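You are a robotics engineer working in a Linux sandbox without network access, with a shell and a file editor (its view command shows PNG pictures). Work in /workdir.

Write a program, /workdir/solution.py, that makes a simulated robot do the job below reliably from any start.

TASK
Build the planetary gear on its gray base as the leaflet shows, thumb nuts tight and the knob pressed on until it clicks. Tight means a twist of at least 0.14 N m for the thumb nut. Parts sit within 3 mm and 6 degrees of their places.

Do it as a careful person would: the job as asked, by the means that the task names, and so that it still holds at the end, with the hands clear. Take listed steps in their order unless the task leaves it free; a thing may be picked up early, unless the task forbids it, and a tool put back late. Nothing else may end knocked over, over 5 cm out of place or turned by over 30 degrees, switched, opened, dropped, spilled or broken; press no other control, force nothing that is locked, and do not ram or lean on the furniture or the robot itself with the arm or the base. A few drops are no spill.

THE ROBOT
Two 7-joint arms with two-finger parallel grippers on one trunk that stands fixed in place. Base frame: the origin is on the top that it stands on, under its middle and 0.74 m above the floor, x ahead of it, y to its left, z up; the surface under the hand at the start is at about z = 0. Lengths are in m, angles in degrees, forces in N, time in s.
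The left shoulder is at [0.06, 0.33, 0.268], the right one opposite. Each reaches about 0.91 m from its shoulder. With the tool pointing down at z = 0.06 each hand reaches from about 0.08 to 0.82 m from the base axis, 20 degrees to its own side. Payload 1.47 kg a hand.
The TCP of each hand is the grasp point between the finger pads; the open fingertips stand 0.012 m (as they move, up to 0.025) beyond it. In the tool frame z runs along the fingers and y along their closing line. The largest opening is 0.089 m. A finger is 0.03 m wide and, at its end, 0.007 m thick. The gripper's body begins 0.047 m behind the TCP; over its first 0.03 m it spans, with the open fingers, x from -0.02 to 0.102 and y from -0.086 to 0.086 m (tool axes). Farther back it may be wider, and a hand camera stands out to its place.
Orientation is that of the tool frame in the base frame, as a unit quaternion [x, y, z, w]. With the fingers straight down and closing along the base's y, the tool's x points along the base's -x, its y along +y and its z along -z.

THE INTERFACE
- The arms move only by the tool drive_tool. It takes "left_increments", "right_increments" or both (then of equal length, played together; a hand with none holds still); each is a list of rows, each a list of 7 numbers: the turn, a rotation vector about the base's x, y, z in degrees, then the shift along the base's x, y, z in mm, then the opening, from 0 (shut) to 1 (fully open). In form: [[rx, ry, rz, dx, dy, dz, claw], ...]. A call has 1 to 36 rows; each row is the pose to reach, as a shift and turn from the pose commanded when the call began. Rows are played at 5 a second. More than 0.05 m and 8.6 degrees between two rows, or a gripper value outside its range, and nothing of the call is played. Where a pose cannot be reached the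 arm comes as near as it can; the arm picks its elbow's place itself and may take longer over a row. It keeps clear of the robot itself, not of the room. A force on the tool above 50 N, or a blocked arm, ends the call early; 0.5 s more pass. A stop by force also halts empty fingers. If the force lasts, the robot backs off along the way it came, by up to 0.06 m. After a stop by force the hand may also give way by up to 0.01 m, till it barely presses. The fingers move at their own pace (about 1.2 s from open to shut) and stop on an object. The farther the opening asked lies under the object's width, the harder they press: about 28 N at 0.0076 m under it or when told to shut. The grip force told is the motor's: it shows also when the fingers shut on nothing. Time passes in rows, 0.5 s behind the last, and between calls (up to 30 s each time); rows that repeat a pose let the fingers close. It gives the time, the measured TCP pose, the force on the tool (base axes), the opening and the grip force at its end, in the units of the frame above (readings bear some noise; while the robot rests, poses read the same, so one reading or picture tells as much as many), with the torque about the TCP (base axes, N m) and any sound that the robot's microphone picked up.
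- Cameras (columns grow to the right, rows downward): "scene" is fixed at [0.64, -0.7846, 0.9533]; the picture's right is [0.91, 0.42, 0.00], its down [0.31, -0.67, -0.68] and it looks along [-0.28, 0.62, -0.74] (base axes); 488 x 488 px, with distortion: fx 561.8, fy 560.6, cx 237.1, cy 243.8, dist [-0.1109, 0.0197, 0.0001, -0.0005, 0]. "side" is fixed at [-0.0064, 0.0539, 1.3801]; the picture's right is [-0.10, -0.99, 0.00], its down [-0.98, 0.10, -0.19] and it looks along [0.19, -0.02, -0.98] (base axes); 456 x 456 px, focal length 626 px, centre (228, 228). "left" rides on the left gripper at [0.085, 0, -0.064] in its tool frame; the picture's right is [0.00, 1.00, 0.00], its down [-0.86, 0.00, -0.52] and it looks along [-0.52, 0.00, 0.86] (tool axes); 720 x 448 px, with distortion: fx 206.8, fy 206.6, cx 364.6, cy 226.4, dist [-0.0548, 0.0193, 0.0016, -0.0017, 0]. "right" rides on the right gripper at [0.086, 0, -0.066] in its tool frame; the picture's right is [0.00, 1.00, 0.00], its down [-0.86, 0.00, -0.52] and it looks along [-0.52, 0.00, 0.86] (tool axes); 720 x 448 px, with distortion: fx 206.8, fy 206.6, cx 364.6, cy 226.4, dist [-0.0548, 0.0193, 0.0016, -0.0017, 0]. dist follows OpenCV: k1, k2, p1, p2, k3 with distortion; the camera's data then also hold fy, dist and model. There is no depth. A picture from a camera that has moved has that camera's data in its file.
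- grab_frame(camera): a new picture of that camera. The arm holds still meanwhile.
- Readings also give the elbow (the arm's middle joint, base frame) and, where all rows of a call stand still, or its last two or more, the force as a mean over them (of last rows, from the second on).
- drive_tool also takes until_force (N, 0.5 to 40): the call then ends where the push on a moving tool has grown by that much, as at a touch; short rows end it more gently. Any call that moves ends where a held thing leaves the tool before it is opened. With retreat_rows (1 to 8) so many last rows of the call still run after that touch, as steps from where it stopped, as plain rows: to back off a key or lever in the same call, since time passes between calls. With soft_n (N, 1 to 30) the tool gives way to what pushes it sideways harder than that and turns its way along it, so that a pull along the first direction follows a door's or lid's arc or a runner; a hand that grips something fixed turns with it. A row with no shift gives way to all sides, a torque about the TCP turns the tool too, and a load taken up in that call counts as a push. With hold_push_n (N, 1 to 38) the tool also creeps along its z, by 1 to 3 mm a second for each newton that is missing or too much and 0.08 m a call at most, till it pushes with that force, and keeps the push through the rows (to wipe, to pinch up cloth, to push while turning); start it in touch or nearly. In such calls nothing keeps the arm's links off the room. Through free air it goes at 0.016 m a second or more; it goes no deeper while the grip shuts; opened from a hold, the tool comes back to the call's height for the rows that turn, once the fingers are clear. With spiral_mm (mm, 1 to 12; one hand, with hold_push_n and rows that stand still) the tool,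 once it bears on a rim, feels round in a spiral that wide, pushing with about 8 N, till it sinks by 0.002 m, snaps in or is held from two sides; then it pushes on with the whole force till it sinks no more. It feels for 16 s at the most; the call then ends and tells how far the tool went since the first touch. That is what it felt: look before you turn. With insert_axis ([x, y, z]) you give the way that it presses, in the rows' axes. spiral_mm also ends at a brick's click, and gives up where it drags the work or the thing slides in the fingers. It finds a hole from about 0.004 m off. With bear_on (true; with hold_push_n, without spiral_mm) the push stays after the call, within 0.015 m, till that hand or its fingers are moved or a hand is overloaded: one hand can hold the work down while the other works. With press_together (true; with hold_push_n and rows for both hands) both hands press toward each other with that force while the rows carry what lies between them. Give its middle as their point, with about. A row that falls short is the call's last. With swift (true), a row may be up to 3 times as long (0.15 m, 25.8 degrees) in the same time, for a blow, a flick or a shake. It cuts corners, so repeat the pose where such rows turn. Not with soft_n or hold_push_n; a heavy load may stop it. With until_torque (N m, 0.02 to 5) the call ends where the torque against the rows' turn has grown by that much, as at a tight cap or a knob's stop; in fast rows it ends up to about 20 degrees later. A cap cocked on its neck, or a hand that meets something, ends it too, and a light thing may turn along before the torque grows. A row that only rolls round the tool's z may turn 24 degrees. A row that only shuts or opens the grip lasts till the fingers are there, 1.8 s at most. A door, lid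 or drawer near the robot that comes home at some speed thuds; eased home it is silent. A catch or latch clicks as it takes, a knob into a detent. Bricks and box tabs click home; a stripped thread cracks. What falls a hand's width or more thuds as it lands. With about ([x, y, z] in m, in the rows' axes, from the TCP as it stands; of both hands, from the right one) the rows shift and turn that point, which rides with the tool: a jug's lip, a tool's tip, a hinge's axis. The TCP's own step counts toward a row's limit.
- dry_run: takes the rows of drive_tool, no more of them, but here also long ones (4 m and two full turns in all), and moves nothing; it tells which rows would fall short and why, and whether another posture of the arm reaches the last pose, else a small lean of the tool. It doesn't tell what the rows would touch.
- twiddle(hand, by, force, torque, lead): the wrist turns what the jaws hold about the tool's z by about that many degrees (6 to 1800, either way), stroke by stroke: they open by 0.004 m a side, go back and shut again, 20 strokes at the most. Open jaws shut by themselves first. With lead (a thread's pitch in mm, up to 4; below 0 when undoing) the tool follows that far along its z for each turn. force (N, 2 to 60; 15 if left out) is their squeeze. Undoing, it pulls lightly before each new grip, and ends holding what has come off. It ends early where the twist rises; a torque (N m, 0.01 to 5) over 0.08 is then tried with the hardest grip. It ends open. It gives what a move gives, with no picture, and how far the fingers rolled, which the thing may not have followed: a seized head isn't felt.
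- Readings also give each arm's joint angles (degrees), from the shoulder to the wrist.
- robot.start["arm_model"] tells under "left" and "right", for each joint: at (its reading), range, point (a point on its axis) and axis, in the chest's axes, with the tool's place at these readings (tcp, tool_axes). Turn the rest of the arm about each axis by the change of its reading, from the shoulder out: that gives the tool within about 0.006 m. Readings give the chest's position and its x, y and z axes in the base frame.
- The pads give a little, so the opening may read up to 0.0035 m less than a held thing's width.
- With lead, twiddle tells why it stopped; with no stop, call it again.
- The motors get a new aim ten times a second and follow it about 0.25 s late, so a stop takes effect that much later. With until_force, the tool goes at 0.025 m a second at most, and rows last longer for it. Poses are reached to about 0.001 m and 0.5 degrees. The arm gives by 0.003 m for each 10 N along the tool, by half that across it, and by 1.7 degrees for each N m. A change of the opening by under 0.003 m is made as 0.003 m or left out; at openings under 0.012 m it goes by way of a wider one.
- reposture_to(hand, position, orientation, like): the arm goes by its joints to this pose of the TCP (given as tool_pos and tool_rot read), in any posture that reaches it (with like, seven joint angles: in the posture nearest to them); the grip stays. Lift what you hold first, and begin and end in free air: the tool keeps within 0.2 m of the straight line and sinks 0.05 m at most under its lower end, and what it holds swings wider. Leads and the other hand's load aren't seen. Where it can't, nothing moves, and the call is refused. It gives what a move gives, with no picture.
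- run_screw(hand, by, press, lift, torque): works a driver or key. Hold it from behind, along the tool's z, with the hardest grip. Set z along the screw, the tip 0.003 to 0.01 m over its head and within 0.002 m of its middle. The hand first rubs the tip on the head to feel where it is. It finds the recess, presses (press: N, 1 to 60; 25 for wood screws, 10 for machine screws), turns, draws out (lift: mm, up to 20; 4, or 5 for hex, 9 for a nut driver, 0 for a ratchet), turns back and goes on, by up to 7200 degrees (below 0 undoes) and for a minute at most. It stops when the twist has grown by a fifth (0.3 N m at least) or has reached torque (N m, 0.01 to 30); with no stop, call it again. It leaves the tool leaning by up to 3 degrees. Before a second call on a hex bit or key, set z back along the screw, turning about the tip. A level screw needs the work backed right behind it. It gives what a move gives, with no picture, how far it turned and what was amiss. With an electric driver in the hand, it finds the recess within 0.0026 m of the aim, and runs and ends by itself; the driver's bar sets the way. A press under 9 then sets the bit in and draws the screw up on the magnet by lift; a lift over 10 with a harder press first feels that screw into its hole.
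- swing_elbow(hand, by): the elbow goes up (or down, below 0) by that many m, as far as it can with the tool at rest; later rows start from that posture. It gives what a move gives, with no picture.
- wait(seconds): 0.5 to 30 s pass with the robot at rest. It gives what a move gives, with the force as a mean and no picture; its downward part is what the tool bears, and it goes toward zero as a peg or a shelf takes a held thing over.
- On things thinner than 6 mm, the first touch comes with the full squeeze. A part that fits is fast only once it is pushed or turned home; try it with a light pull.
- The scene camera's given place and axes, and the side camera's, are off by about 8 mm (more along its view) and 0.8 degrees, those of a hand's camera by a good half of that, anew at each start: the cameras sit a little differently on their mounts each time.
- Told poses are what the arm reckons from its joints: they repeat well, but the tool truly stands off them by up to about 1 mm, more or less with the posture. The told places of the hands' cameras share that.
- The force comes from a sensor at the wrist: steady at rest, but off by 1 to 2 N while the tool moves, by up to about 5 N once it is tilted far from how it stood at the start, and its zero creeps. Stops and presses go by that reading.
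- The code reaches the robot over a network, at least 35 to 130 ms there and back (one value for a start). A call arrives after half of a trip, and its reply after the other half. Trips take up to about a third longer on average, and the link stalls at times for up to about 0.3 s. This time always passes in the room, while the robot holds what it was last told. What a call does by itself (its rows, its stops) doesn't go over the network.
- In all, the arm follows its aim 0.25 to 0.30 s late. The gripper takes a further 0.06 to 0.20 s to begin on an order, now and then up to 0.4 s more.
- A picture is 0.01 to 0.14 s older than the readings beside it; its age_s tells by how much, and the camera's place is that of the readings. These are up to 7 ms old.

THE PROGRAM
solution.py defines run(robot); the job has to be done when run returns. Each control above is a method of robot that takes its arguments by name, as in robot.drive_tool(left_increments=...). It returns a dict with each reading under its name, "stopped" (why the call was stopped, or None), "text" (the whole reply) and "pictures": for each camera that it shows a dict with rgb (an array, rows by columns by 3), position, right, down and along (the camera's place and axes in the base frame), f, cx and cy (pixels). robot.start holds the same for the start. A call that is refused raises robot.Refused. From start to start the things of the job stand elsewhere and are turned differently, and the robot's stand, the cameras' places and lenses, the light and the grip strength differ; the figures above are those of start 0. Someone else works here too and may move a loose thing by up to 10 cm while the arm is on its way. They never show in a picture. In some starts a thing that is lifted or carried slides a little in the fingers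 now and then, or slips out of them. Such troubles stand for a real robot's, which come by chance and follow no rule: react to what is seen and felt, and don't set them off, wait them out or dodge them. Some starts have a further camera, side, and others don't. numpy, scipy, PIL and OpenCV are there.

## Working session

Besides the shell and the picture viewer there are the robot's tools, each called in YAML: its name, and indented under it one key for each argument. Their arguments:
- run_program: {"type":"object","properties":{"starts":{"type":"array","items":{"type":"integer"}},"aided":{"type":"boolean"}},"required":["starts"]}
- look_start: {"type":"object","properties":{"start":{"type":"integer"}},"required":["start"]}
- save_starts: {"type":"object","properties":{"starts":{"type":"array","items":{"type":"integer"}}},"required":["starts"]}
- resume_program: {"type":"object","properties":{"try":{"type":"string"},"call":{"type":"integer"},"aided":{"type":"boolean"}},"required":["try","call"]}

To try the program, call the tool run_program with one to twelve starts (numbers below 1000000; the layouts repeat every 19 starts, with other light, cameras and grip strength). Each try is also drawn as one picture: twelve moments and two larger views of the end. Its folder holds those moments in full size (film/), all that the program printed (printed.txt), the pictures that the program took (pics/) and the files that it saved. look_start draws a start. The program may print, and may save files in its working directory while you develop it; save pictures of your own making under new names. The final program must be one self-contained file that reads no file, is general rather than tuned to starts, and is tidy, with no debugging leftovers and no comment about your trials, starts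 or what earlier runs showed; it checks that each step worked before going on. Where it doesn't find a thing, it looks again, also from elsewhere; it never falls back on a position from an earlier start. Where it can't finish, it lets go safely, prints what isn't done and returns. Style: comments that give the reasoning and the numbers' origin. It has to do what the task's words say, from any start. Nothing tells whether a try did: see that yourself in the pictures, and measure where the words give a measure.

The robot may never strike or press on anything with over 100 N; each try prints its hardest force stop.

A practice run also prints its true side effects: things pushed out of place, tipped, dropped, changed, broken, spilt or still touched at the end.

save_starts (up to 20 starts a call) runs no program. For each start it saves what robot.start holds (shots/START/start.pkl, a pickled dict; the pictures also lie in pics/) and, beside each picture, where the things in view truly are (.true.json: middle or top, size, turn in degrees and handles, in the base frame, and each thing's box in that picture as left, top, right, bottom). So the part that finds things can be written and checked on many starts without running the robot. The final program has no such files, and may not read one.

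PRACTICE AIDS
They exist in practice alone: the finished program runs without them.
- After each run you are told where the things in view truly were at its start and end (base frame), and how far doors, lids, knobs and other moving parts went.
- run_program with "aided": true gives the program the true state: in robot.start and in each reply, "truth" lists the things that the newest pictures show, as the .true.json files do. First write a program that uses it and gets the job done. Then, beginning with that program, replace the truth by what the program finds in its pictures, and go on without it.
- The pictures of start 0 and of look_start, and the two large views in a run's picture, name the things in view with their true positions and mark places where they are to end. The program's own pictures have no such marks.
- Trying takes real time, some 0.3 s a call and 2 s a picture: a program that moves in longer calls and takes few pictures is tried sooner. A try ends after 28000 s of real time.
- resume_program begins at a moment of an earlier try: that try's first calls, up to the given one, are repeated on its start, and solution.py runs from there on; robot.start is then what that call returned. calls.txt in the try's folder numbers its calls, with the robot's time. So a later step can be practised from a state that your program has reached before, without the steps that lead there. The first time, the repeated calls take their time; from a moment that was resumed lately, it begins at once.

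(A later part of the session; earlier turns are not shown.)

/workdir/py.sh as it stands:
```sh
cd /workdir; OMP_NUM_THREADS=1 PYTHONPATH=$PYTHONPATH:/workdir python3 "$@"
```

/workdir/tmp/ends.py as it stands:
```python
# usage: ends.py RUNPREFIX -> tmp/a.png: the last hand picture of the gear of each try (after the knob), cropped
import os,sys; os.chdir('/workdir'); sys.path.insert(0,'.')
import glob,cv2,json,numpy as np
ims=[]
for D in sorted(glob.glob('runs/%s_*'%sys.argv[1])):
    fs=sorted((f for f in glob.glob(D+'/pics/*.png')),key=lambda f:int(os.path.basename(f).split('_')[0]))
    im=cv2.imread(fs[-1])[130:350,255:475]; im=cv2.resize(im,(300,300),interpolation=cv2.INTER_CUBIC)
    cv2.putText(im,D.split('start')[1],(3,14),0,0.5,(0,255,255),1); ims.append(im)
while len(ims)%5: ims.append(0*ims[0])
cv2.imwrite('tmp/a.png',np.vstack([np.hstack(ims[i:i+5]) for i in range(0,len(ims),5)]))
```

run_program:
  starts: [129,130,131,132,133,134,135,136,137,138]

```text
start 129: the program ran to its end; ended at 1523 s after 639 calls; force stops 0; side effects: none; picture: runs/058_start129/film.png
truly, at the start (base frame, m): ball bearing middle [0.591, -0.08, 0.006], turned 93.0 degrees; planet pin middle [0.382, 0.043, 0.029], turned -87.0 degrees; flanged bushing middle [0.452, -0.117, 0.01], turned 81.0 degrees; planet gear middle [0.203, -0.23, 0.01], turned -122.0 degrees; tall spacer middle [0.49, -0.164, 0.013], turned 109.0 degrees; planet pin middle [0.384, 0.003, 0.029], turned -87.0 degrees; flanged bushing middle [0.256, -0.02, 0.01], turned 36.0 degrees; planet gear middle [0.305, 0.045, 0.01], turned -74.0 degrees; tall spacer middle [0.496, 0.27, 0.013], turned 56.0 degrees; planet pin middle [0.386, -0.037, 0.029], turned -87.0 degrees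; flanged bushing middle [0.338, -0.167, 0.01], turned -56.0 degrees; planet gear middle [0.165, 0.208, 0.01], turned 107.0 degrees; tall spacer middle [0.45, 0.092, 0.013], turned -160.0 degrees; sun gear middle [0.281, -0.126, 0.032], turned -15.0 degrees; ring gear middle [0.268, 0.454, 0.009], turned 76.0 degrees; carrier plate middle [0.444, 0.38, 0.009], turned -118.0 degrees
truly, at the end (base frame, m): ball bearing middle [0.315, 0.181, 0.017], turned -166.0 degrees; planet pin middle [0.298, 0.151, 0.029], turned -75.0 degrees; flanged bushing middle [0.298, 0.21, 0.028], turned 126.0 degrees; planet gear middle [0.298, 0.21, 0.032], turned -54.0 degrees; tall spacer middle [0.277, 0.18, 0.031], turned 127.0 degrees; planet pin middle [0.298, 0.21, 0.029], turned -16.0 degrees; flanged bushing middle [0.349, 0.18, 0.028], turned 27.0 degrees; planet gear middle [0.298, 0.151, 0.032], turned -79.0 degrees; tall spacer middle [0.334, 0.147, 0.031], turned 29.0 degrees; planet pin middle [0.349, 0.18, 0.029], turned -140.0 degrees; flanged bushing middle [0.298, 0.151, 0.028], turned -31.0 degrees; planet gear middle [0.349, 0.18, 0.032], turned 66.0 degrees; tall spacer middle [0.334, 0.213, 0.031], turned -77.0 degrees; sun gear middle [0.315, 0.181, 0.044], turned 67.0 degrees; ring gear middle [0.315, 0.181, 0.027], turned 23.0 degrees; carrier plate middle [0.317, 0.184, 0.052], turned 150.0 degrees
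The thumb nut: it slipped out of the fingers.
The planetary gear is built.

start 130: the program ran to its end; ended at 1362 s after 558 calls; force stops 0; side effects: none; picture: runs/058_start130/film.png
truly, at the start (base frame, m): ball bearing middle [0.218, -0.268, 0.006], turned -106.0 degrees; planet pin middle [0.35, -0.049, 0.029], turned -103.0 degrees; flanged bushing middle [0.407, -0.193, 0.01], turned -170.0 degrees; planet gear middle [0.185, -0.128, 0.01], turned -151.0 degrees; tall spacer middle [0.326, -0.259, 0.013], turned 46.0 degrees; planet pin middle [0.341, -0.088, 0.029], turned -103.0 degrees; flanged bushing middle [0.534, -0.048, 0.01], turned -41.0 degrees; planet gear middle [0.45, 0.23, 0.01], turned 87.0 degrees; tall spacer middle [0.172, -0.227, 0.013], turned 110.0 degrees; planet pin middle [0.332, -0.127, 0.029], turned -103.0 degrees; flanged bushing middle [0.14, 0.091, 0.01], turned -106.0 degrees; planet gear middle [0.252, -0.142, 0.01], turned -93.0 degrees; tall spacer middle [0.414, -0.313, 0.013], turned -117.0 degrees; sun gear middle [0.457, -0.199, 0.032], turned -172.0 degrees; ring gear middle [0.325, 0.353, 0.009], turned -111.0 degrees; carrier plate middle [0.494, 0.359, 0.009], turned 7.0 degrees
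truly, at the end (base frame, m): ball bearing middle [0.315, 0.131, 0.017], turned -136.0 degrees; planet pin middle [0.298, 0.101, 0.029], turned -77.0 degrees; flanged bushing middle [0.298, 0.16, 0.028], turned -109.0 degrees; planet gear middle [0.348, 0.13, 0.032], turned -141.0 degrees; tall spacer middle [0.333, 0.097, 0.031], turned 96.0 degrees; flanged bushing middle [0.298, 0.101, 0.028], turned -26.0 degrees; planet gear middle [0.298, 0.102, 0.032], turned 51.0 degrees; tall spacer middle [0.277, 0.13, 0.031], turned 113.0 degrees; planet pin middle [0.348, 0.13, 0.029], turned -140.0 degrees; flanged bushing middle [0.348, 0.13, 0.028], turned -95.0 degrees; planet gear middle [0.298, 0.16, 0.032], turned -23.0 degrees; tall spacer middle [0.334, 0.163, 0.031], turned -14.0 degrees; sun gear middle [0.314, 0.131, 0.044], turned -155.0 degrees; ring gear middle [0.315, 0.13, 0.027], turned -172.0 degrees; carrier plate middle [0.311, 0.131, 0.052], turned -90.0 degrees; thumb nut middle [0.334, 0.163, 0.061], turned 86.0 degrees
The planetary gear is built.

start 131: the program ran to its end; ended at 1386 s after 558 calls; force stops 0; side effects: none; picture: runs/058_start131/film.png
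truly, at the start (base frame, m): ball bearing middle [0.215, -0.209, 0.006], turned 151.0 degrees; planet pin middle [0.38, -0.084, 0.029], turned -85.0 degrees; flanged bushing middle [0.209, 0.22, 0.01], turned 55.0 degrees; planet gear middle [0.51, -0.06, 0.01], turned 175.0 degrees; tall spacer middle [0.45, -0.083, 0.013], turned 34.0 degrees; planet pin middle [0.383, -0.124, 0.029], turned -85.0 degrees; flanged bushing middle [0.385, -0.034, 0.01], turned -84.0 degrees; planet gear middle [0.515, -0.301, 0.01], turned -144.0 degrees; tall spacer middle [0.448, -0.018, 0.013], turned 119.0 degrees; planet pin middle [0.387, -0.163, 0.029], turned -85.0 degrees; flanged bushing middle [0.619, -0.163, 0.01], turned 89.0 degrees; planet gear middle [0.414, -0.333, 0.01], turned 67.0 degrees; tall spacer middle [0.249, -0.146, 0.013], turned 89.0 degrees; sun gear middle [0.312, -0.085, 0.032], turned -82.0 degrees; ring gear middle [0.228, 0.331, 0.009], turned 79.0 degrees; carrier plate middle [0.414, 0.397, 0.009], turned -77.0 degrees
truly, at the end (base frame, m): ball bearing middle [0.315, 0.081, 0.017], turned 164.0 degrees; planet pin middle [0.298, 0.051, 0.029], turned -63.0 degrees; flanged bushing middle [0.349, 0.08, 0.028], turned -22.0 degrees; planet gear middle [0.298, 0.052, 0.032], turned 168.0 degrees; tall spacer middle [0.277, 0.081, 0.031], turned 23.0 degrees; flanged bushing middle [0.298, 0.11, 0.028], turned -7.0 degrees; planet gear middle [0.348, 0.08, 0.032], turned -95.0 degrees; tall spacer middle [0.334, 0.113, 0.031], turned 92.0 degrees; planet pin middle [0.349, 0.08, 0.029], turned -118.0 degrees; flanged bushing middle [0.298, 0.051, 0.028], turned 132.0 degrees; planet gear middle [0.298, 0.11, 0.032], turned 70.0 degrees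; tall spacer middle [0.334, 0.047, 0.031], turned 138.0 degrees; sun gear middle [0.315, 0.081, 0.044], turned -60.0 degrees; ring gear middle [0.316, 0.082, 0.027], turned 86.0 degrees; carrier plate middle [0.312, 0.08, 0.052], turned -91.0 degrees; thumb nut middle [0.334, 0.113, 0.061], turned -78.0 degrees
The pin: it doesn't seem to sit in its place.
The bushing: the base seems to have moved.
The planetary gear is built.

start 132: the program ran to its end; ended at 1360 s after 566 calls; force stops 0; side effects: none; picture: runs/058_start132/film.png
truly, at the start (base frame, m): ball bearing middle [0.287, 0.06, 0.006], turned 103.0 degrees; planet pin middle [0.378, 0.014, 0.029], turned -102.0 degrees; flanged bushing middle [0.247, -0.207, 0.01], turned 9.0 degrees; planet gear middle [0.391, -0.189, 0.01], turned -139.0 degrees; tall spacer middle [0.433, 0.217, 0.013], turned 3.0 degrees; planet pin middle [0.37, -0.025, 0.029], turned -102.0 degrees; flanged bushing middle [0.37, 0.3, 0.01], turned 72.0 degrees; planet gear middle [0.494, -0.096, 0.01], turned -157.0 degrees; tall spacer middle [0.433, -0.127, 0.013], turned 0.0 degrees; planet pin middle [0.361, -0.064, 0.029], turned -102.0 degrees; flanged bushing middle [0.464, -0.021, 0.01], turned 132.0 degrees; planet gear middle [0.516, 0.093, 0.01], turned 161.0 degrees; tall spacer middle [0.178, 0.105, 0.013], turned 159.0 degrees; sun gear middle [0.121, -0.005, 0.032], turned 99.0 degrees; ring gear middle [0.196, 0.426, 0.009], turned 91.0 degrees; carrier plate middle [0.409, 0.475, 0.009], turned 51.0 degrees
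truly, at the end (base frame, m): ball bearing middle [0.314, 0.179, 0.017], turned 151.0 degrees; planet pin middle [0.297, 0.15, 0.029], turned -92.0 degrees; flanged bushing middle [0.297, 0.15, 0.028], turned 41.0 degrees; planet gear middle [0.297, 0.208, 0.032], turned -76.0 degrees; tall spacer middle [0.334, 0.212, 0.031], turned 39.0 degrees; planet pin middle [0.297, 0.208, 0.029], turned -25.0 degrees; flanged bushing middle [0.297, 0.208, 0.028], turned 70.0 degrees; planet gear middle [0.348, 0.179, 0.032], turned -172.0 degrees; tall spacer middle [0.333, 0.146, 0.031], turned 12.0 degrees; planet pin middle [0.348, 0.179, 0.029], turned -131.0 degrees; flanged bushing middle [0.348, 0.179, 0.028], turned 117.0 degrees; planet gear middle [0.297, 0.151, 0.032], turned -174.0 degrees; tall spacer middle [0.276, 0.18, 0.031], turned 154.0 degrees; sun gear middle [0.314, 0.179, 0.044], turned 97.0 degrees; ring gear middle [0.313, 0.18, 0.027], turned 127.0 degrees; carrier plate middle [0.316, 0.176, 0.052], turned 30.0 degrees
The planetary gear is built.

start 133: the program ran to its end; ended at 1372 s after 559 calls; force stops 0; side effects: none; picture: runs/058_start133/film.png
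truly, at the start (base frame, m): ball bearing middle [0.327, -0.037, 0.006], turned -159.0 degrees; planet pin middle [0.391, -0.07, 0.029], turned -95.0 degrees; flanged bushing middle [0.247, -0.046, 0.01], turned -73.0 degrees; planet gear middle [0.144, -0.233, 0.01], turned -151.0 degrees; tall spacer middle [0.325, -0.09, 0.013], turned -128.0 degrees; planet pin middle [0.387, -0.11, 0.029], turned -95.0 degrees; flanged bushing middle [0.241, -0.26, 0.01], turned -6.0 degrees; planet gear middle [0.46, 0.027, 0.01], turned -9.0 degrees; tall spacer middle [0.524, -0.059, 0.013], turned 57.0 degrees; planet pin middle [0.384, -0.15, 0.029], turned -95.0 degrees; flanged bushing middle [0.477, -0.206, 0.01], turned 61.0 degrees; planet gear middle [0.232, -0.109, 0.01], turned -101.0 degrees; tall spacer middle [0.138, -0.043, 0.013], turned 138.0 degrees; sun gear middle [0.169, 0.007, 0.032], turned 80.0 degrees; ring gear middle [0.247, 0.267, 0.009], turned -85.0 degrees; carrier plate middle [0.434, 0.373, 0.009], turned -30.0 degrees
truly, at the end (base frame, m): ball bearing middle [0.315, 0.081, 0.017], turned -167.0 degrees; planet pin middle [0.299, 0.051, 0.029], turned -60.0 degrees; flanged bushing middle [0.299, 0.051, 0.028], turned -47.0 degrees; planet gear middle [0.299, 0.051, 0.032], turned -96.0 degrees; tall spacer middle [0.335, 0.048, 0.031], turned -98.0 degrees; planet pin middle [0.298, 0.11, 0.029], turned -16.0 degrees; flanged bushing middle [0.349, 0.08, 0.028], turned 13.0 degrees; planet gear middle [0.298, 0.109, 0.032], turned 26.0 degrees; tall spacer middle [0.334, 0.113, 0.031], turned 168.0 degrees; planet pin middle [0.349, 0.08, 0.029], turned -124.0 degrees; flanged bushing middle [0.298, 0.109, 0.028], turned 108.0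 degrees; planet gear middle [0.348, 0.08, 0.032], turned -99.0 degrees; tall spacer middle [0.277, 0.08, 0.031], turned 168.0 degrees; sun gear middle [0.315, 0.081, 0.044], turned 120.0 degrees; ring gear middle [0.314, 0.079, 0.027], turned -154.0 degrees; carrier plate middle [0.312, 0.081, 0.052], turned -90.0 degrees
The planet gear: it is no longer where it was seen.
The planetary gear is built.

start 134: the program ran to its end; ended at 1428 s after 582 calls; force stops 0; side effects: none; picture: runs/058_start134/film.png
truly, at the start (base frame, m): ball bearing middle [0.169, -0.196, 0.006], turned -162.0 degrees; planet pin middle [0.444, -0.038, 0.029], turned -97.0 degrees; flanged bushing middle [0.601, -0.182, 0.01], turned -174.0 degrees; planet gear middle [0.168, 0.082, 0.01], turned -143.0 degrees; tall spacer middle [0.449, 0.093, 0.013], turned -167.0 degrees; planet pin middle [0.439, -0.078, 0.029], turned -97.0 degrees; flanged bushing middle [0.511, -0.26, 0.01], turned 134.0 degrees; planet gear middle [0.222, -0.079, 0.01], turned -172.0 degrees; tall spacer middle [0.303, -0.152, 0.013], turned -143.0 degrees; planet pin middle [0.434, -0.117, 0.029], turned -97.0 degrees; flanged bushing middle [0.53, -0.155, 0.01], turned 12.0 degrees; planet gear middle [0.254, -0.21, 0.01], turned -80.0 degrees; tall spacer middle [0.436, 0.058, 0.013], turned -38.0 degrees; sun gear middle [0.341, -0.249, 0.032], turned -133.0 degrees; ring gear middle [0.226, 0.355, 0.009], turned 109.0 degrees; carrier plate middle [0.407, 0.433, 0.009], turned 66.0 degrees
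truly, at the end (base frame, m): ball bearing middle [0.315, 0.08, 0.017], turned -17.0 degrees; planet pin middle [0.298, 0.051, 0.029], turned -105.0 degrees; flanged bushing middle [0.298, 0.051, 0.028], turned -84.0 degrees; planet gear middle [0.298, 0.108, 0.032], turned -67.0 degrees; tall spacer middle [0.334, 0.047, 0.031], turned -162.0 degrees; planet pin middle [0.348, 0.08, 0.029], turned -136.0 degrees; planet gear middle [0.298, 0.051, 0.032], turned -162.0 degrees; tall spacer middle [0.334, 0.113, 0.031], turned -157.0 degrees; flanged bushing middle [0.298, 0.109, 0.028], turned 162.0 degrees; planet gear middle [0.348, 0.079, 0.032], turned -67.0 degrees; tall spacer middle [0.277, 0.079, 0.031], turned -15.0 degrees; sun gear middle [0.315, 0.079, 0.044], turned -127.0 degrees; ring gear middle [0.315, 0.08, 0.027], turned -24.0 degrees; carrier plate middle [0.317, 0.076, 0.052], turned 30.0 degrees; thumb nut middle [0.334, 0.113, 0.061], turned -86.0 degrees; thumb nut middle [0.277, 0.08, 0.061], turned -9.0 degrees
The bushing: the base seems to have moved.
The planetary gear is built.

start 135: the program ran to its end; ended at 2084 s after 993 calls; force stops 1, the hardest at 50 N; side effects: none; picture: runs/058_start135/film.png
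truly, at the start (base frame, m): ball bearing middle [0.45, 0.216, 0.006], turned -40.0 degrees; planet pin middle [0.387, 0.129, 0.029], turned -90.0 degrees; flanged bushing middle [0.471, 0.404, 0.01], turned 0.0 degrees; planet gear middle [0.362, -0.067, 0.01], turned 18.0 degrees; tall spacer middle [0.536, -0.066, 0.013], turned 81.0 degrees; planet pin middle [0.387, 0.089, 0.029], turned -90.0 degrees; flanged bushing middle [0.195, 0.035, 0.01], turned -80.0 degrees; planet gear middle [0.485, 0.003, 0.01], turned -11.0 degrees; tall spacer middle [0.452, 0.458, 0.013], turned 2.0 degrees; planet pin middle [0.387, 0.049, 0.029], turned -90.0 degrees; flanged bushing middle [0.317, 0.122, 0.01], turned -2.0 degrees; planet gear middle [0.131, 0.262, 0.01], turned -162.0 degrees; tall spacer middle [0.231, 0.069, 0.013], turned 155.0 degrees; sun gear middle [0.246, 0.151, 0.032], turned 35.0 degrees; ring gear middle [0.169, 0.506, 0.009], turned -135.0 degrees; carrier plate middle [0.343, 0.541, 0.009], turned -105.0 degrees
truly, at the end (base frame, m): ball bearing middle [0.315, 0.281, 0.017], turned -82.0 degrees; planet pin middle [0.298, 0.251, 0.029], turned 63.0 degrees; flanged bushing middle [0.299, 0.309, 0.028], turned -13.0 degrees; planet gear middle [0.299, 0.309, 0.032], turned 70.0 degrees; tall spacer middle [0.334, 0.247, 0.031], turned -83.0 degrees; planet pin middle [0.298, 0.31, 0.029], turned -29.0 degrees; flanged bushing middle [0.299, 0.251, 0.028], turned -49.0 degrees; planet gear middle [0.349, 0.28, 0.032], turned -53.0 degrees; tall spacer middle [0.277, 0.28, 0.031], turned -46.0 degrees; planet pin middle [0.349, 0.281, 0.029], turned 92.0 degrees; flanged bushing middle [0.349, 0.28, 0.028], turned -18.0 degrees; planet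 gear middle [0.299, 0.251, 0.032], turned -120.0 degrees; tall spacer middle [0.334, 0.314, 0.031], turned -139.0 degrees; ring gear middle [0.315, 0.279, 0.027], turned 162.0 degrees; carrier plate middle [0.317, 0.284, 0.052], turned 150.0 degrees; thumb nut middle [0.334, 0.248, 0.061], turned 21.0 degrees
The pin: it slipped out of the fingers.
The pin: it slipped out of the fingers.
The pin: it slipped out of the fingers.
The planet gear: the fingers didn't close on it.
The spacer: it slipped out of the fingers.
The carrier: the base seems to have moved.
The planetary gear is built.

start 136: the program ran to its end; ended at 1546 s after 627 calls; force stops 0; side effects: none; picture: runs/058_start136/film.png
truly, at the start (base frame, m): ball bearing middle [0.511, 0.026, 0.006], turned -115.0 degrees; planet pin middle [0.397, 0.053, 0.029], turned -73.0 degrees; flanged bushing middle [0.235, -0.137, 0.01], turned 167.0 degrees; planet gear middle [0.549, -0.17, 0.01], turned -149.0 degrees; tall spacer middle [0.171, -0.14, 0.013], turned -105.0 degrees; planet pin middle [0.409, 0.015, 0.029], turned -73.0 degrees; flanged bushing middle [0.145, 0.12, 0.01], turned 47.0 degrees; planet gear middle [0.099, 0.027, 0.01], turned 120.0 degrees; tall spacer middle [0.415, -0.133, 0.013], turned 17.0 degrees; planet pin middle [0.42, -0.023, 0.029], turned -73.0 degrees; flanged bushing middle [0.49, -0.038, 0.01], turned 77.0 degrees; planet gear middle [0.437, 0.168, 0.01], turned 179.0 degrees; tall spacer middle [0.528, 0.109, 0.013], turned -106.0 degrees; sun gear middle [0.331, -0.205, 0.032], turned 43.0 degrees; ring gear middle [0.279, 0.449, 0.009], turned 121.0 degrees; carrier plate middle [0.444, 0.389, 0.009], turned 174.0 degrees
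truly, at the end (base frame, m): ball bearing middle [0.314, 0.18, 0.017], turned -74.0 degrees; planet pin middle [0.298, 0.151, 0.029], turned -54.0 degrees; flanged bushing middle [0.298, 0.151, 0.028], turned -157.0 degrees; planet gear middle [0.348, 0.18, 0.032], turned -169.0 degrees; tall spacer middle [0.334, 0.147, 0.031], turned -59.0 degrees; flanged bushing middle [0.298, 0.209, 0.028], turned 120.0 degrees; planet gear middle [0.298, 0.209, 0.032], turned 72.0 degrees; tall spacer middle [0.276, 0.18, 0.031], turned 67.0 degrees; planet pin middle [0.348, 0.18, 0.029], turned -117.0 degrees; flanged bushing middle [0.348, 0.18, 0.028], turned 61.0 degrees; planet gear middle [0.298, 0.151, 0.032], turned 170.0 degrees; tall spacer middle [0.333, 0.213, 0.031], turned 89.0 degrees; sun gear middle [0.314, 0.18, 0.044], turned 61.0 degrees; ring gear middle [0.316, 0.179, 0.027], turned 43.0 degrees; carrier plate middle [0.316, 0.183, 0.052], turned 150.0 degrees; thumb nut middle [0.333, 0.213, 0.061], turned -12.0 degrees
The sun gear: it is no longer where it was seen.
The sun gear: things no longer stand where they were seen.
The planetary gear is built.

start 137: the program ran to its end; ended at 1469 s after 606 calls; force stops 0; side effects: none; picture: runs/058_start137/film.png
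truly, at the start (base frame, m): ball bearing middle [0.462, -0.005, 0.006], turned 109.0 degrees; planet pin middle [0.405, -0.007, 0.029], turned -110.0 degrees; flanged bushing middle [0.188, 0.063, 0.01], turned 124.0 degrees; planet gear middle [0.152, 0.172, 0.01], turned -22.0 degrees; tall spacer middle [0.322, -0.265, 0.013], turned -12.0 degrees; planet pin middle [0.391, -0.045, 0.029], turned -110.0 degrees; flanged bushing middle [0.374, -0.287, 0.01], turned -87.0 degrees; planet gear middle [0.35, -0.205, 0.01], turned 109.0 degrees; tall spacer middle [0.542, -0.205, 0.013], turned -91.0 degrees; planet pin middle [0.378, -0.082, 0.029], turned -110.0 degrees; flanged bushing middle [0.537, 0.19, 0.01], turned 156.0 degrees; planet gear middle [0.255, -0.076, 0.01], turned 56.0 degrees; tall spacer middle [0.237, 0.012, 0.013], turned 156.0 degrees; sun gear middle [0.109, 0.096, 0.032], turned -148.0 degrees; ring gear middle [0.338, 0.363, 0.009], turned 163.0 degrees; carrier plate middle [0.493, 0.381, 0.009], turned -106.0 degrees
truly, at the end (base frame, m): ball bearing middle [0.314, 0.129, 0.017], turned 136.0 degrees; planet pin middle [0.298, 0.1, 0.029], turned -93.0 degrees; flanged bushing middle [0.297, 0.159, 0.028], turned -179.0 degrees; planet gear middle [0.348, 0.129, 0.032], turned -56.0 degrees; tall spacer middle [0.277, 0.13, 0.031], turned -28.0 degrees; flanged bushing middle [0.348, 0.13, 0.028], turned -94.0 degrees; planet gear middle [0.298, 0.1, 0.032], turned 137.0 degrees; tall spacer middle [0.334, 0.162, 0.031], turned -92.0 degrees; planet pin middle [0.348, 0.13, 0.029], turned -132.0 degrees; flanged bushing middle [0.297, 0.1, 0.028], turned -71.0 degrees; planet gear middle [0.297, 0.158, 0.032], turned 136.0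 degrees; sun gear middle [0.314, 0.129, 0.044], turned 131.0 degrees; ring gear middle [0.314, 0.129, 0.027], turned 100.0 degrees; carrier plate middle [0.316, 0.132, 0.052], turned 150.0 degrees; thumb nut middle [0.333, 0.097, 0.061], turned -138.0 degrees; thumb nut middle [0.333, 0.163, 0.061], turned 13.0 degrees
The sun gear: things no longer stand where they were seen.
The planetary gear is built.

start 138: the program ran to its end; ended at 1357 s after 546 calls; force stops 0; side effects: none; picture: runs/058_start138/film.png
truly, at the start (base frame, m): ball bearing middle [0.064, 0.073, 0.006], turned -24.0 degrees; planet pin middle [0.379, 0.111, 0.029], turned -90.0 degrees; flanged bushing middle [0.321, 0.078, 0.01], turned 19.0 degrees; planet gear middle [0.262, 0.142, 0.01], turned 41.0 degrees; tall spacer middle [0.505, 0.335, 0.013], turned -178.0 degrees; planet pin middle [0.379, 0.071, 0.029], turned -90.0 degrees; flanged bushing middle [0.421, -0.118, 0.01], turned 167.0 degrees; planet gear middle [0.286, -0.099, 0.01], turned -35.0 degrees; tall spacer middle [0.111, 0.135, 0.013], turned -108.0 degrees; planet pin middle [0.379, 0.031, 0.029], turned -90.0 degrees; flanged bushing middle [0.278, 0.02, 0.01], turned -56.0 degrees; planet gear middle [0.46, 0.01, 0.01], turned -155.0 degrees; tall spacer middle [0.494, -0.096, 0.013], turned 135.0 degrees; sun gear middle [0.496, 0.263, 0.032], turned 91.0 degrees; ring gear middle [0.215, 0.519, 0.009], turned 77.0 degrees; carrier plate middle [0.393, 0.472, 0.009], turned -143.0 degrees
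truly, at the end (base frame, m): ball bearing middle [0.314, 0.281, 0.017], turned -74.0 degrees; planet pin middle [0.298, 0.251, 0.029], turned -86.0 degrees; flanged bushing middle [0.298, 0.252, 0.028], turned 50.0 degrees; planet gear middle [0.298, 0.252, 0.032], turned 70.0 degrees; tall spacer middle [0.334, 0.248, 0.031], turned 125.0 degrees; planet pin middle [0.298, 0.31, 0.029], turned -19.0 degrees; flanged bushing middle [0.297, 0.309, 0.028], turned -147.0 degrees; planet gear middle [0.348, 0.281, 0.032], turned -22.0 degrees; tall spacer middle [0.276, 0.28, 0.031], turned -96.0 degrees; planet pin middle [0.348, 0.281, 0.029], turned -140.0 degrees; flanged bushing middle [0.348, 0.281, 0.028], turned -23.0 degrees; planet gear middle [0.298, 0.309, 0.032], turned -120.0 degrees; tall spacer middle [0.334, 0.313, 0.031], turned -165.0 degrees; sun gear middle [0.315, 0.281, 0.044], turned 90.0 degrees; ring gear middle [0.314, 0.282, 0.027], turned 9.0 degrees; carrier plate middle [0.317, 0.284, 0.052], turned 150.0 degrees
The bushing: it is no longer where it was seen.
The planetary gear is built.
```

```bash
cd /workdir; md5sum solution.py; cat src/*.py | md5sum; sh py.sh tmp/ends.py 058; ls runs | tail -12
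```

```text
1151ffbcee878a279d1843142bb363f1  solution.py
1151ffbcee878a279d1843142bb363f1  -
057_start109
057_start111
058_start129
058_start130
058_start131
058_start132
058_start133
058_start134
058_start135
058_start136
058_start137
058_start138
```

```bash
cd /workdir; cat runs/058_start135/printed.txt; grep -n -i "force" runs/058_start135/calls.txt | head -20; wc -l runs/058_start135/calls.txt
```

```text
The pin: it slipped out of the fingers.
The pin: it slipped out of the fingers.
The pin: it slipped out of the fingers.
The planet gear: the fingers didn't close on it.
The spacer: it slipped out of the fingers.
The carrier: the base seems to have moved.
The planetary gear is built.
970 runs/058_start135/calls.txt
```

View /workdir/tmp/a.png

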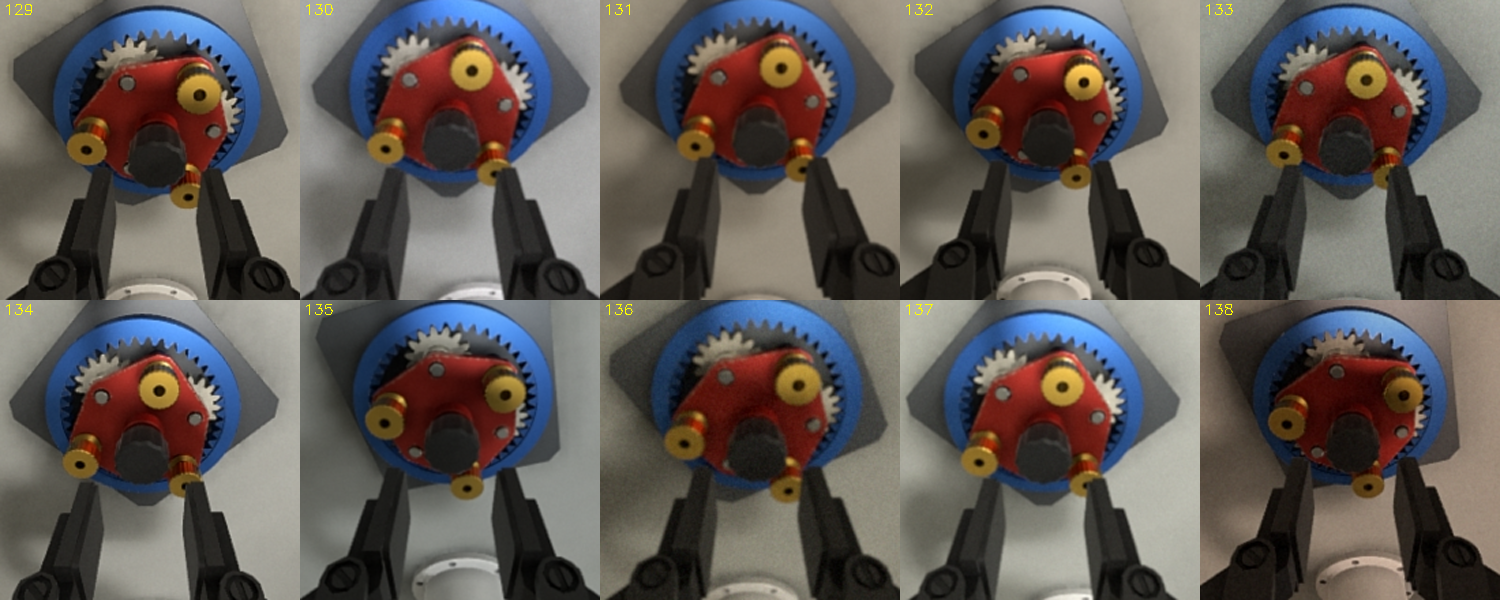

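```bash
cd /workdir; head -20 runs/058_start135/calls.txt; ls runs/058_start135; ls runs/058_start135/film; cut -c1-200 runs/058_start135/calls.txt | awk '{$1="";$2="";$3=""; print}' | sed 's/[0-9.]\+/N/g' | sort | uniq -c | sort -rn | head -20
```

```text
1 8.1 s reposture_to
2 14.5 s reposture_to
3 14.6 s grab_frame
4 15.7 s reposture_to
5 15.7 s grab_frame
6 18.4 s reposture_to
7 18.5 s grab_frame
8 19.6 s drive_tool
9 20.6 s reposture_to
10 20.7 s grab_frame
11 23.5 s reposture_to
12 23.6 s grab_frame
13 24.6 s reposture_to
14 24.7 s grab_frame
15 27.1 s reposture_to
16 27.2 s grab_frame
17 28.2 s drive_tool
18 29.2 s reposture_to
19 29.2 s grab_frame
20 31.9 s reposture_to
calls.txt
film
film.png
pics
printed.txt
solution.py
00_0s.png
01_51s.png
02_120s.png
03_190s.png
04_305s.png
05_471s.png
06_646s.png
07_852s.png
08_1063s.png
09_1324s.png
10_1734s.png
11_2084s.png
    438    drive_tool
    270    grab_frame
    221    reposture_to
     32    dry_run
      9    twiddle
```

View /workdir/runs/058_start135/film.png

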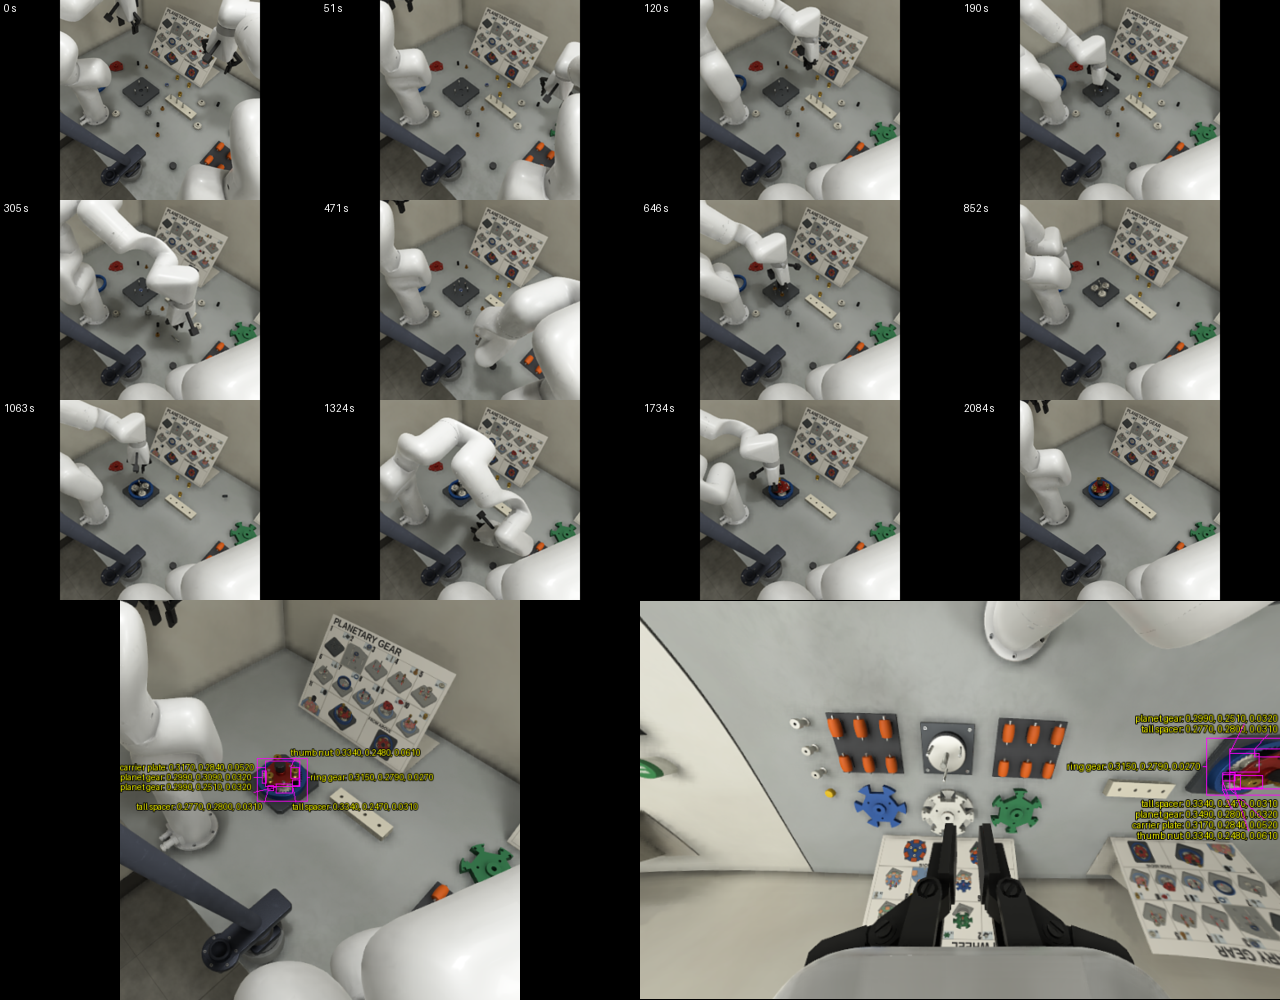

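```bash
cd /workdir; cat mk.sh; cat tmp/devrun.py; cat ev.sh; wc -l src/*.py
```

```text
# usage: mk.sh extra.py  -> solution.py = program + dev tail + extra
cd /workdir; cat src/*.py devtail.py "$@" > solution.py; python3 -m py_compile solution.py
import builtins, traceback, pickle, time
def print(*a): log('##', *a); _P.append(' '.join(map(str, a))[:90])
_P = []
_TN = {'bearing':'ball bearing','pin':'planet pin','bushing':'flanged bushing','planet gear':'planet gear','spacer':'tall spacer','sun gear':'sun gear','ring gear':'ring gear','carrier':'carrier plate','thumb nut':'thumb nut','knob':'hand knob'}
def _true(robot, thing):
    T = [t for t in (robot.truth or []) if t['name'] == _TN[thing.shape.name]]
    if not T: return ''
    t = min(T, key=lambda t: np.linalg.norm(t['centre'] - thing.middle))
    return 'TRUE %s yaw %.0f tilt %.0f' % (_f(np.array(t['centre']) - thing.middle), wrap(t['yaw'] - thing.yaw, thing.shape.period) if thing.shape.lobes else 0, t['tilt'])
def _wrap(name, after):
    f = getattr(Builder, name)
    def g(self, *a):
        pre = a[0].load if name == 'inspect' else None; t0 = time.process_time()
        r = f(self, *a); self.dt = time.process_time() - t0; after(self, r, pre, *a); return r
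    setattr(Builder, name, g)
_wrap('inspect', lambda s, r, pre, arm: log('#H', pre.shape.name[:4], 'pic', s.robot.pics, 'took', _f(arm.load.pos - pre.pos), _true(s.robot, pre)))
_wrap('check', lambda s, r, pre, seat, view: log('#C', seat.shape.name[:4], 'pic', s.robot.pics, '%s m%.2f ok' % (_f(r.pos - seat.pos), r.merit) if r else 'NOT', _true(s.robot, seat)))
def _srch(s, r, pre, shape, xy, arm, views, *g):
    log('#S', shape.name[:4], 'pic', s.robot.pics, 'at', _f(xy, 1000, 0), '%d views %.0fs' % (len(views), s.dt), r and '%s tilt %.0f m%.2f %s' % (_f(r.middle), math.degrees(math.acos(np.clip(r.axis[2], -1, 1))), r.merit, _true(s.robot, r)))
    pickle.dump(dict(shape=shape.name, xy=xy, n=len(views), pic=s.robot.pics, mount=arm.mount, side=arm.side, truth=s.robot.truth, base=(arm.base.pos, arm.base.yaw), gap=arm.gap,
        things=[(t.shape.name, t.pos, t.rot.as_quat()) for t in s.things], seated=[(t.shape.name, t.pos, t.rot.as_quat()) for t in s.seated]), open('search%03d.pkl' % s.robot.pics, 'wb'))
_wrap('search', _srch)
_wrap('base_stands', lambda s, r, pre, arm, view: log('#B', r))
_wrap('follow_base', lambda s, r, pre: log('#B now', _f(s.left.base.pos), '%.2f' % s.left.base.yaw))
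def _prep(s, r, pre):
    log('#B start', _f(s.left.base.pos), '%.2f' % s.left.base.yaw)
    pickle.dump({a.side: (a.mount, a.base.pos, a.base.yaw) for a in s.arms}, open('cal.pkl', 'wb'))
_wrap('prepare', _prep)
_take = Builder.take
def _tk(self, thing):
    log('#F', thing.shape.name, ' '.join('%s%s%.0f' % (t.shape.name[:3], _f(t.pos[:2], 1000, 0), t.merit * 100) for t in [thing] + [t for t in self.things if t is not thing and (t.shape is thing.shape or not self.seated)]))
    return _take(self, thing)
Builder.take = _tk
_run = run
def run(robot):
    robot = Proxy(robot)
    try: _run(robot)
    except Exception: log(traceback.format_exc()); _P.append(traceback.format_exc()[-150:])
    builtins.print('\n'.join(_P[-6:]))
# usage: ev.sh RUNDIR -> events, runs of searches cut short
grep -E '^#(D|S|#)|NOT|^Trace|Error|False$' /workdir/runs/$1/log.txt | sed -E 's/^## The //; s/ views/v/; s/ yaw [-0-9]+ tilt/ t/; s/ pic [0-9]+ at \[[^]]*\]//' | cut -c1-100 | awk '/^#S/{n++; if(n>2) next} !/^#S/{n=0} {print}' | head -${2:-30}
    65 src/a_head.py
   182 src/b_arm.py
   138 src/c_view.py
   119 src/d_base.py
   497 src/e_shape.py
   290 src/g_cell.py
   358 src/h_job.py
   358 src/i_build.py
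  2007 total
```

```bash
cd /workdir; cp solution.py tmp/solution_final_v10.py; cat devtail.py; sh mk.sh tmp/devrun.py
```

```text
# ======== development only ========
_LOG = open('log.txt', 'w')
def log(*a): _LOG.write(' '.join(map(str, a)) + '\n'); _LOG.flush()
def _f(v, s=1000, n=1): return '[' + ' '.join('%.*f' % (n, x * s) for x in v) + ']'
class Proxy:
    def __init__(s, r): s.r = r; s.start = r.start; s.Refused = r.Refused; s.n = 0; s.last = r.start; s.pics = 0; s.truth = None
    def __getattr__(s, name):
        def call(**kw):
            try: r = getattr(s.r, name)(**kw)
            except s.Refused as e:
                log('   REFUSED', name, str(e)[:90], kw.get('hand'), _f(kw.get('position', []))); raise
            if name == 'dry_run':
                log('   dry', r['text'][:200].replace('\n', ' ')); return r
            s.n += 1
            if name == 'grab_frame':
                s.pics += 1; s.truth = r.get('truth'); log('%4d pic#%d %s' % (s.n, s.pics, kw['camera'])); return r
            s.last = r
            d = kw.get('hand') or ('left' if 'left_increments' in kw else 'right' if 'right_increments' in kw else 'left')
            ex = [(k, v) for k, v in r.items() if not (k.startswith(('left', 'right', 'chest', 'hardest', 'stops so', 'stopped')) or k in ('t', 'text', 'pictures', 'truth'))]
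            o = {k: v for k, v in kw.items() if k not in ('hand', 'left_increments', 'right_increments', 'position', 'orientation', 'like')}
            R = Rotation.from_quat(r[d + '_tool_rot'])
            log('%4d %s %s %.0f' % (s.n, name[:4], d[0], r['t']), _f(r[d + '_tool_pos']), 'y%.1f' % wrap(bearing_of(R.apply([0, 1, 0])) - 90), 'F' + _f(r[d + '_ft_force'], 1), 'T' + _f(r[d + '_ft_torque'], 1, 2), 'g%.1f' % (r[d + '_finger_gap'] * 1000), o or '', ('STOP ' + r['stopped'].split('): ')[-1][:50]) if r['stopped'] else '', ex or '')
            return r
        return call
```

run_program:
  starts: [135]

```text
start 135: the program ran to its end; ended at 1570 s after 713 calls; force stops 0; side effects: none; picture: runs/059_start135/film.png
truly, at the start (base frame, m): ball bearing middle [0.45, 0.216, 0.006], turned -40.0 degrees; planet pin middle [0.387, 0.129, 0.029], turned -90.0 degrees; flanged bushing middle [0.471, 0.404, 0.01], turned 0.0 degrees; planet gear middle [0.362, -0.067, 0.01], turned 18.0 degrees; tall spacer middle [0.536, -0.066, 0.013], turned 81.0 degrees; planet pin middle [0.387, 0.089, 0.029], turned -90.0 degrees; flanged bushing middle [0.195, 0.035, 0.01], turned -80.0 degrees; planet gear middle [0.485, 0.003, 0.01], turned -11.0 degrees; tall spacer middle [0.452, 0.458, 0.013], turned 2.0 degrees; planet pin middle [0.387, 0.049, 0.029], turned -90.0 degrees; flanged bushing middle [0.317, 0.122, 0.01], turned -2.0 degrees; planet gear middle [0.131, 0.262, 0.01], turned -162.0 degrees; tall spacer middle [0.231, 0.069, 0.013], turned 155.0 degrees; sun gear middle [0.246, 0.151, 0.032], turned 35.0 degrees; ring gear middle [0.169, 0.506, 0.009], turned -135.0 degrees; carrier plate middle [0.343, 0.541, 0.009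], turned -105.0 degrees
truly, at the end (base frame, m): ball bearing middle [0.315, 0.281, 0.017], turned -21.0 degrees; planet pin middle [0.298, 0.252, 0.029], turned -70.0 degrees; flanged bushing middle [0.298, 0.31, 0.028], turned -15.0 degrees; planet gear middle [0.298, 0.309, 0.032], turned 47.0 degrees; tall spacer middle [0.277, 0.281, 0.031], turned 90.0 degrees; planet pin middle [0.298, 0.31, 0.029], turned -24.0 degrees; flanged bushing middle [0.298, 0.252, 0.028], turned -39.0 degrees; planet gear middle [0.349, 0.28, 0.032], turned -30.0 degrees; tall spacer middle [0.334, 0.247, 0.031], turned -36.0 degrees; planet pin middle [0.349, 0.281, 0.029], turned -144.0 degrees; flanged bushing middle [0.349, 0.28, 0.028], turned -23.0 degrees; planet gear middle [0.298, 0.251, 0.032], turned -123.0 degrees; tall spacer middle [0.334, 0.313, 0.031], turned -134.0 degrees; ring gear middle [0.315, 0.279, 0.027], turned 162.0 degrees; carrier plate middle [0.317, 0.284, 0.052], turned 150.0 degrees; thumb nut middle [0.334, 0.248, 0.061], turned -135.0 degrees
The planet gear: it is no longer where it was seen.
The planet gear: it slipped out of the fingers.
The carrier: the base seems to have moved.
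The carrier: it slipped out of the fingers.
The planetary gear is built.
```

```bash
cd /workdir; cp tmp/solution_final_v10.py solution.py; md5sum solution.py runs/058_start135/solution.py; cat src/*.py | md5sum; sh ev.sh 059_start135 30; ls runs/058_start135/pics | head -6; ls runs/058_start135/pics | wc -l; cat runs/058_start135/pics/$(ls runs/058_start135/pics | grep json | sed -n 30p)
```

```text
1151ffbcee878a279d1843142bb363f1  solution.py
1151ffbcee878a279d1843142bb363f1  runs/058_start135/solution.py
1151ffbcee878a279d1843142bb363f1  -
planet gear: it is no longer where it was seen.
#S plan 4v 7s [461.6 -82.0 10.0] tilt 0 m0.63 
planet gear: it slipped out of the fingers.
#S plan 4v 5s [365.5 -60.5 10.0] tilt 0 m0.66 
#B False
carrier: the base seems to have moved.
carrier: it slipped out of the fingers.
#S carr 4v 2s [470.4 557.8 8.5] tilt 0 m0.72 
planetary gear is built.
000_left.json
000_left.png
000_right.json
000_right.png
000_scene.json
000_scene.png
548
{"position": [0.4172, 0.2902, 0.216], "right": [-0.2566, 0.9665, 0.0003], "down": [0.8277, 0.2197, 0.5163], "along": [0.499, 0.1327, -0.8564], "f": 206.8, "cx": 364.6, "cy": 226.4, "fy": 206.6, "dist": [-0.0548, 0.0193, 0.0016, -0.0017, 0], "model": "radial", "age_s": 0.036}
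```

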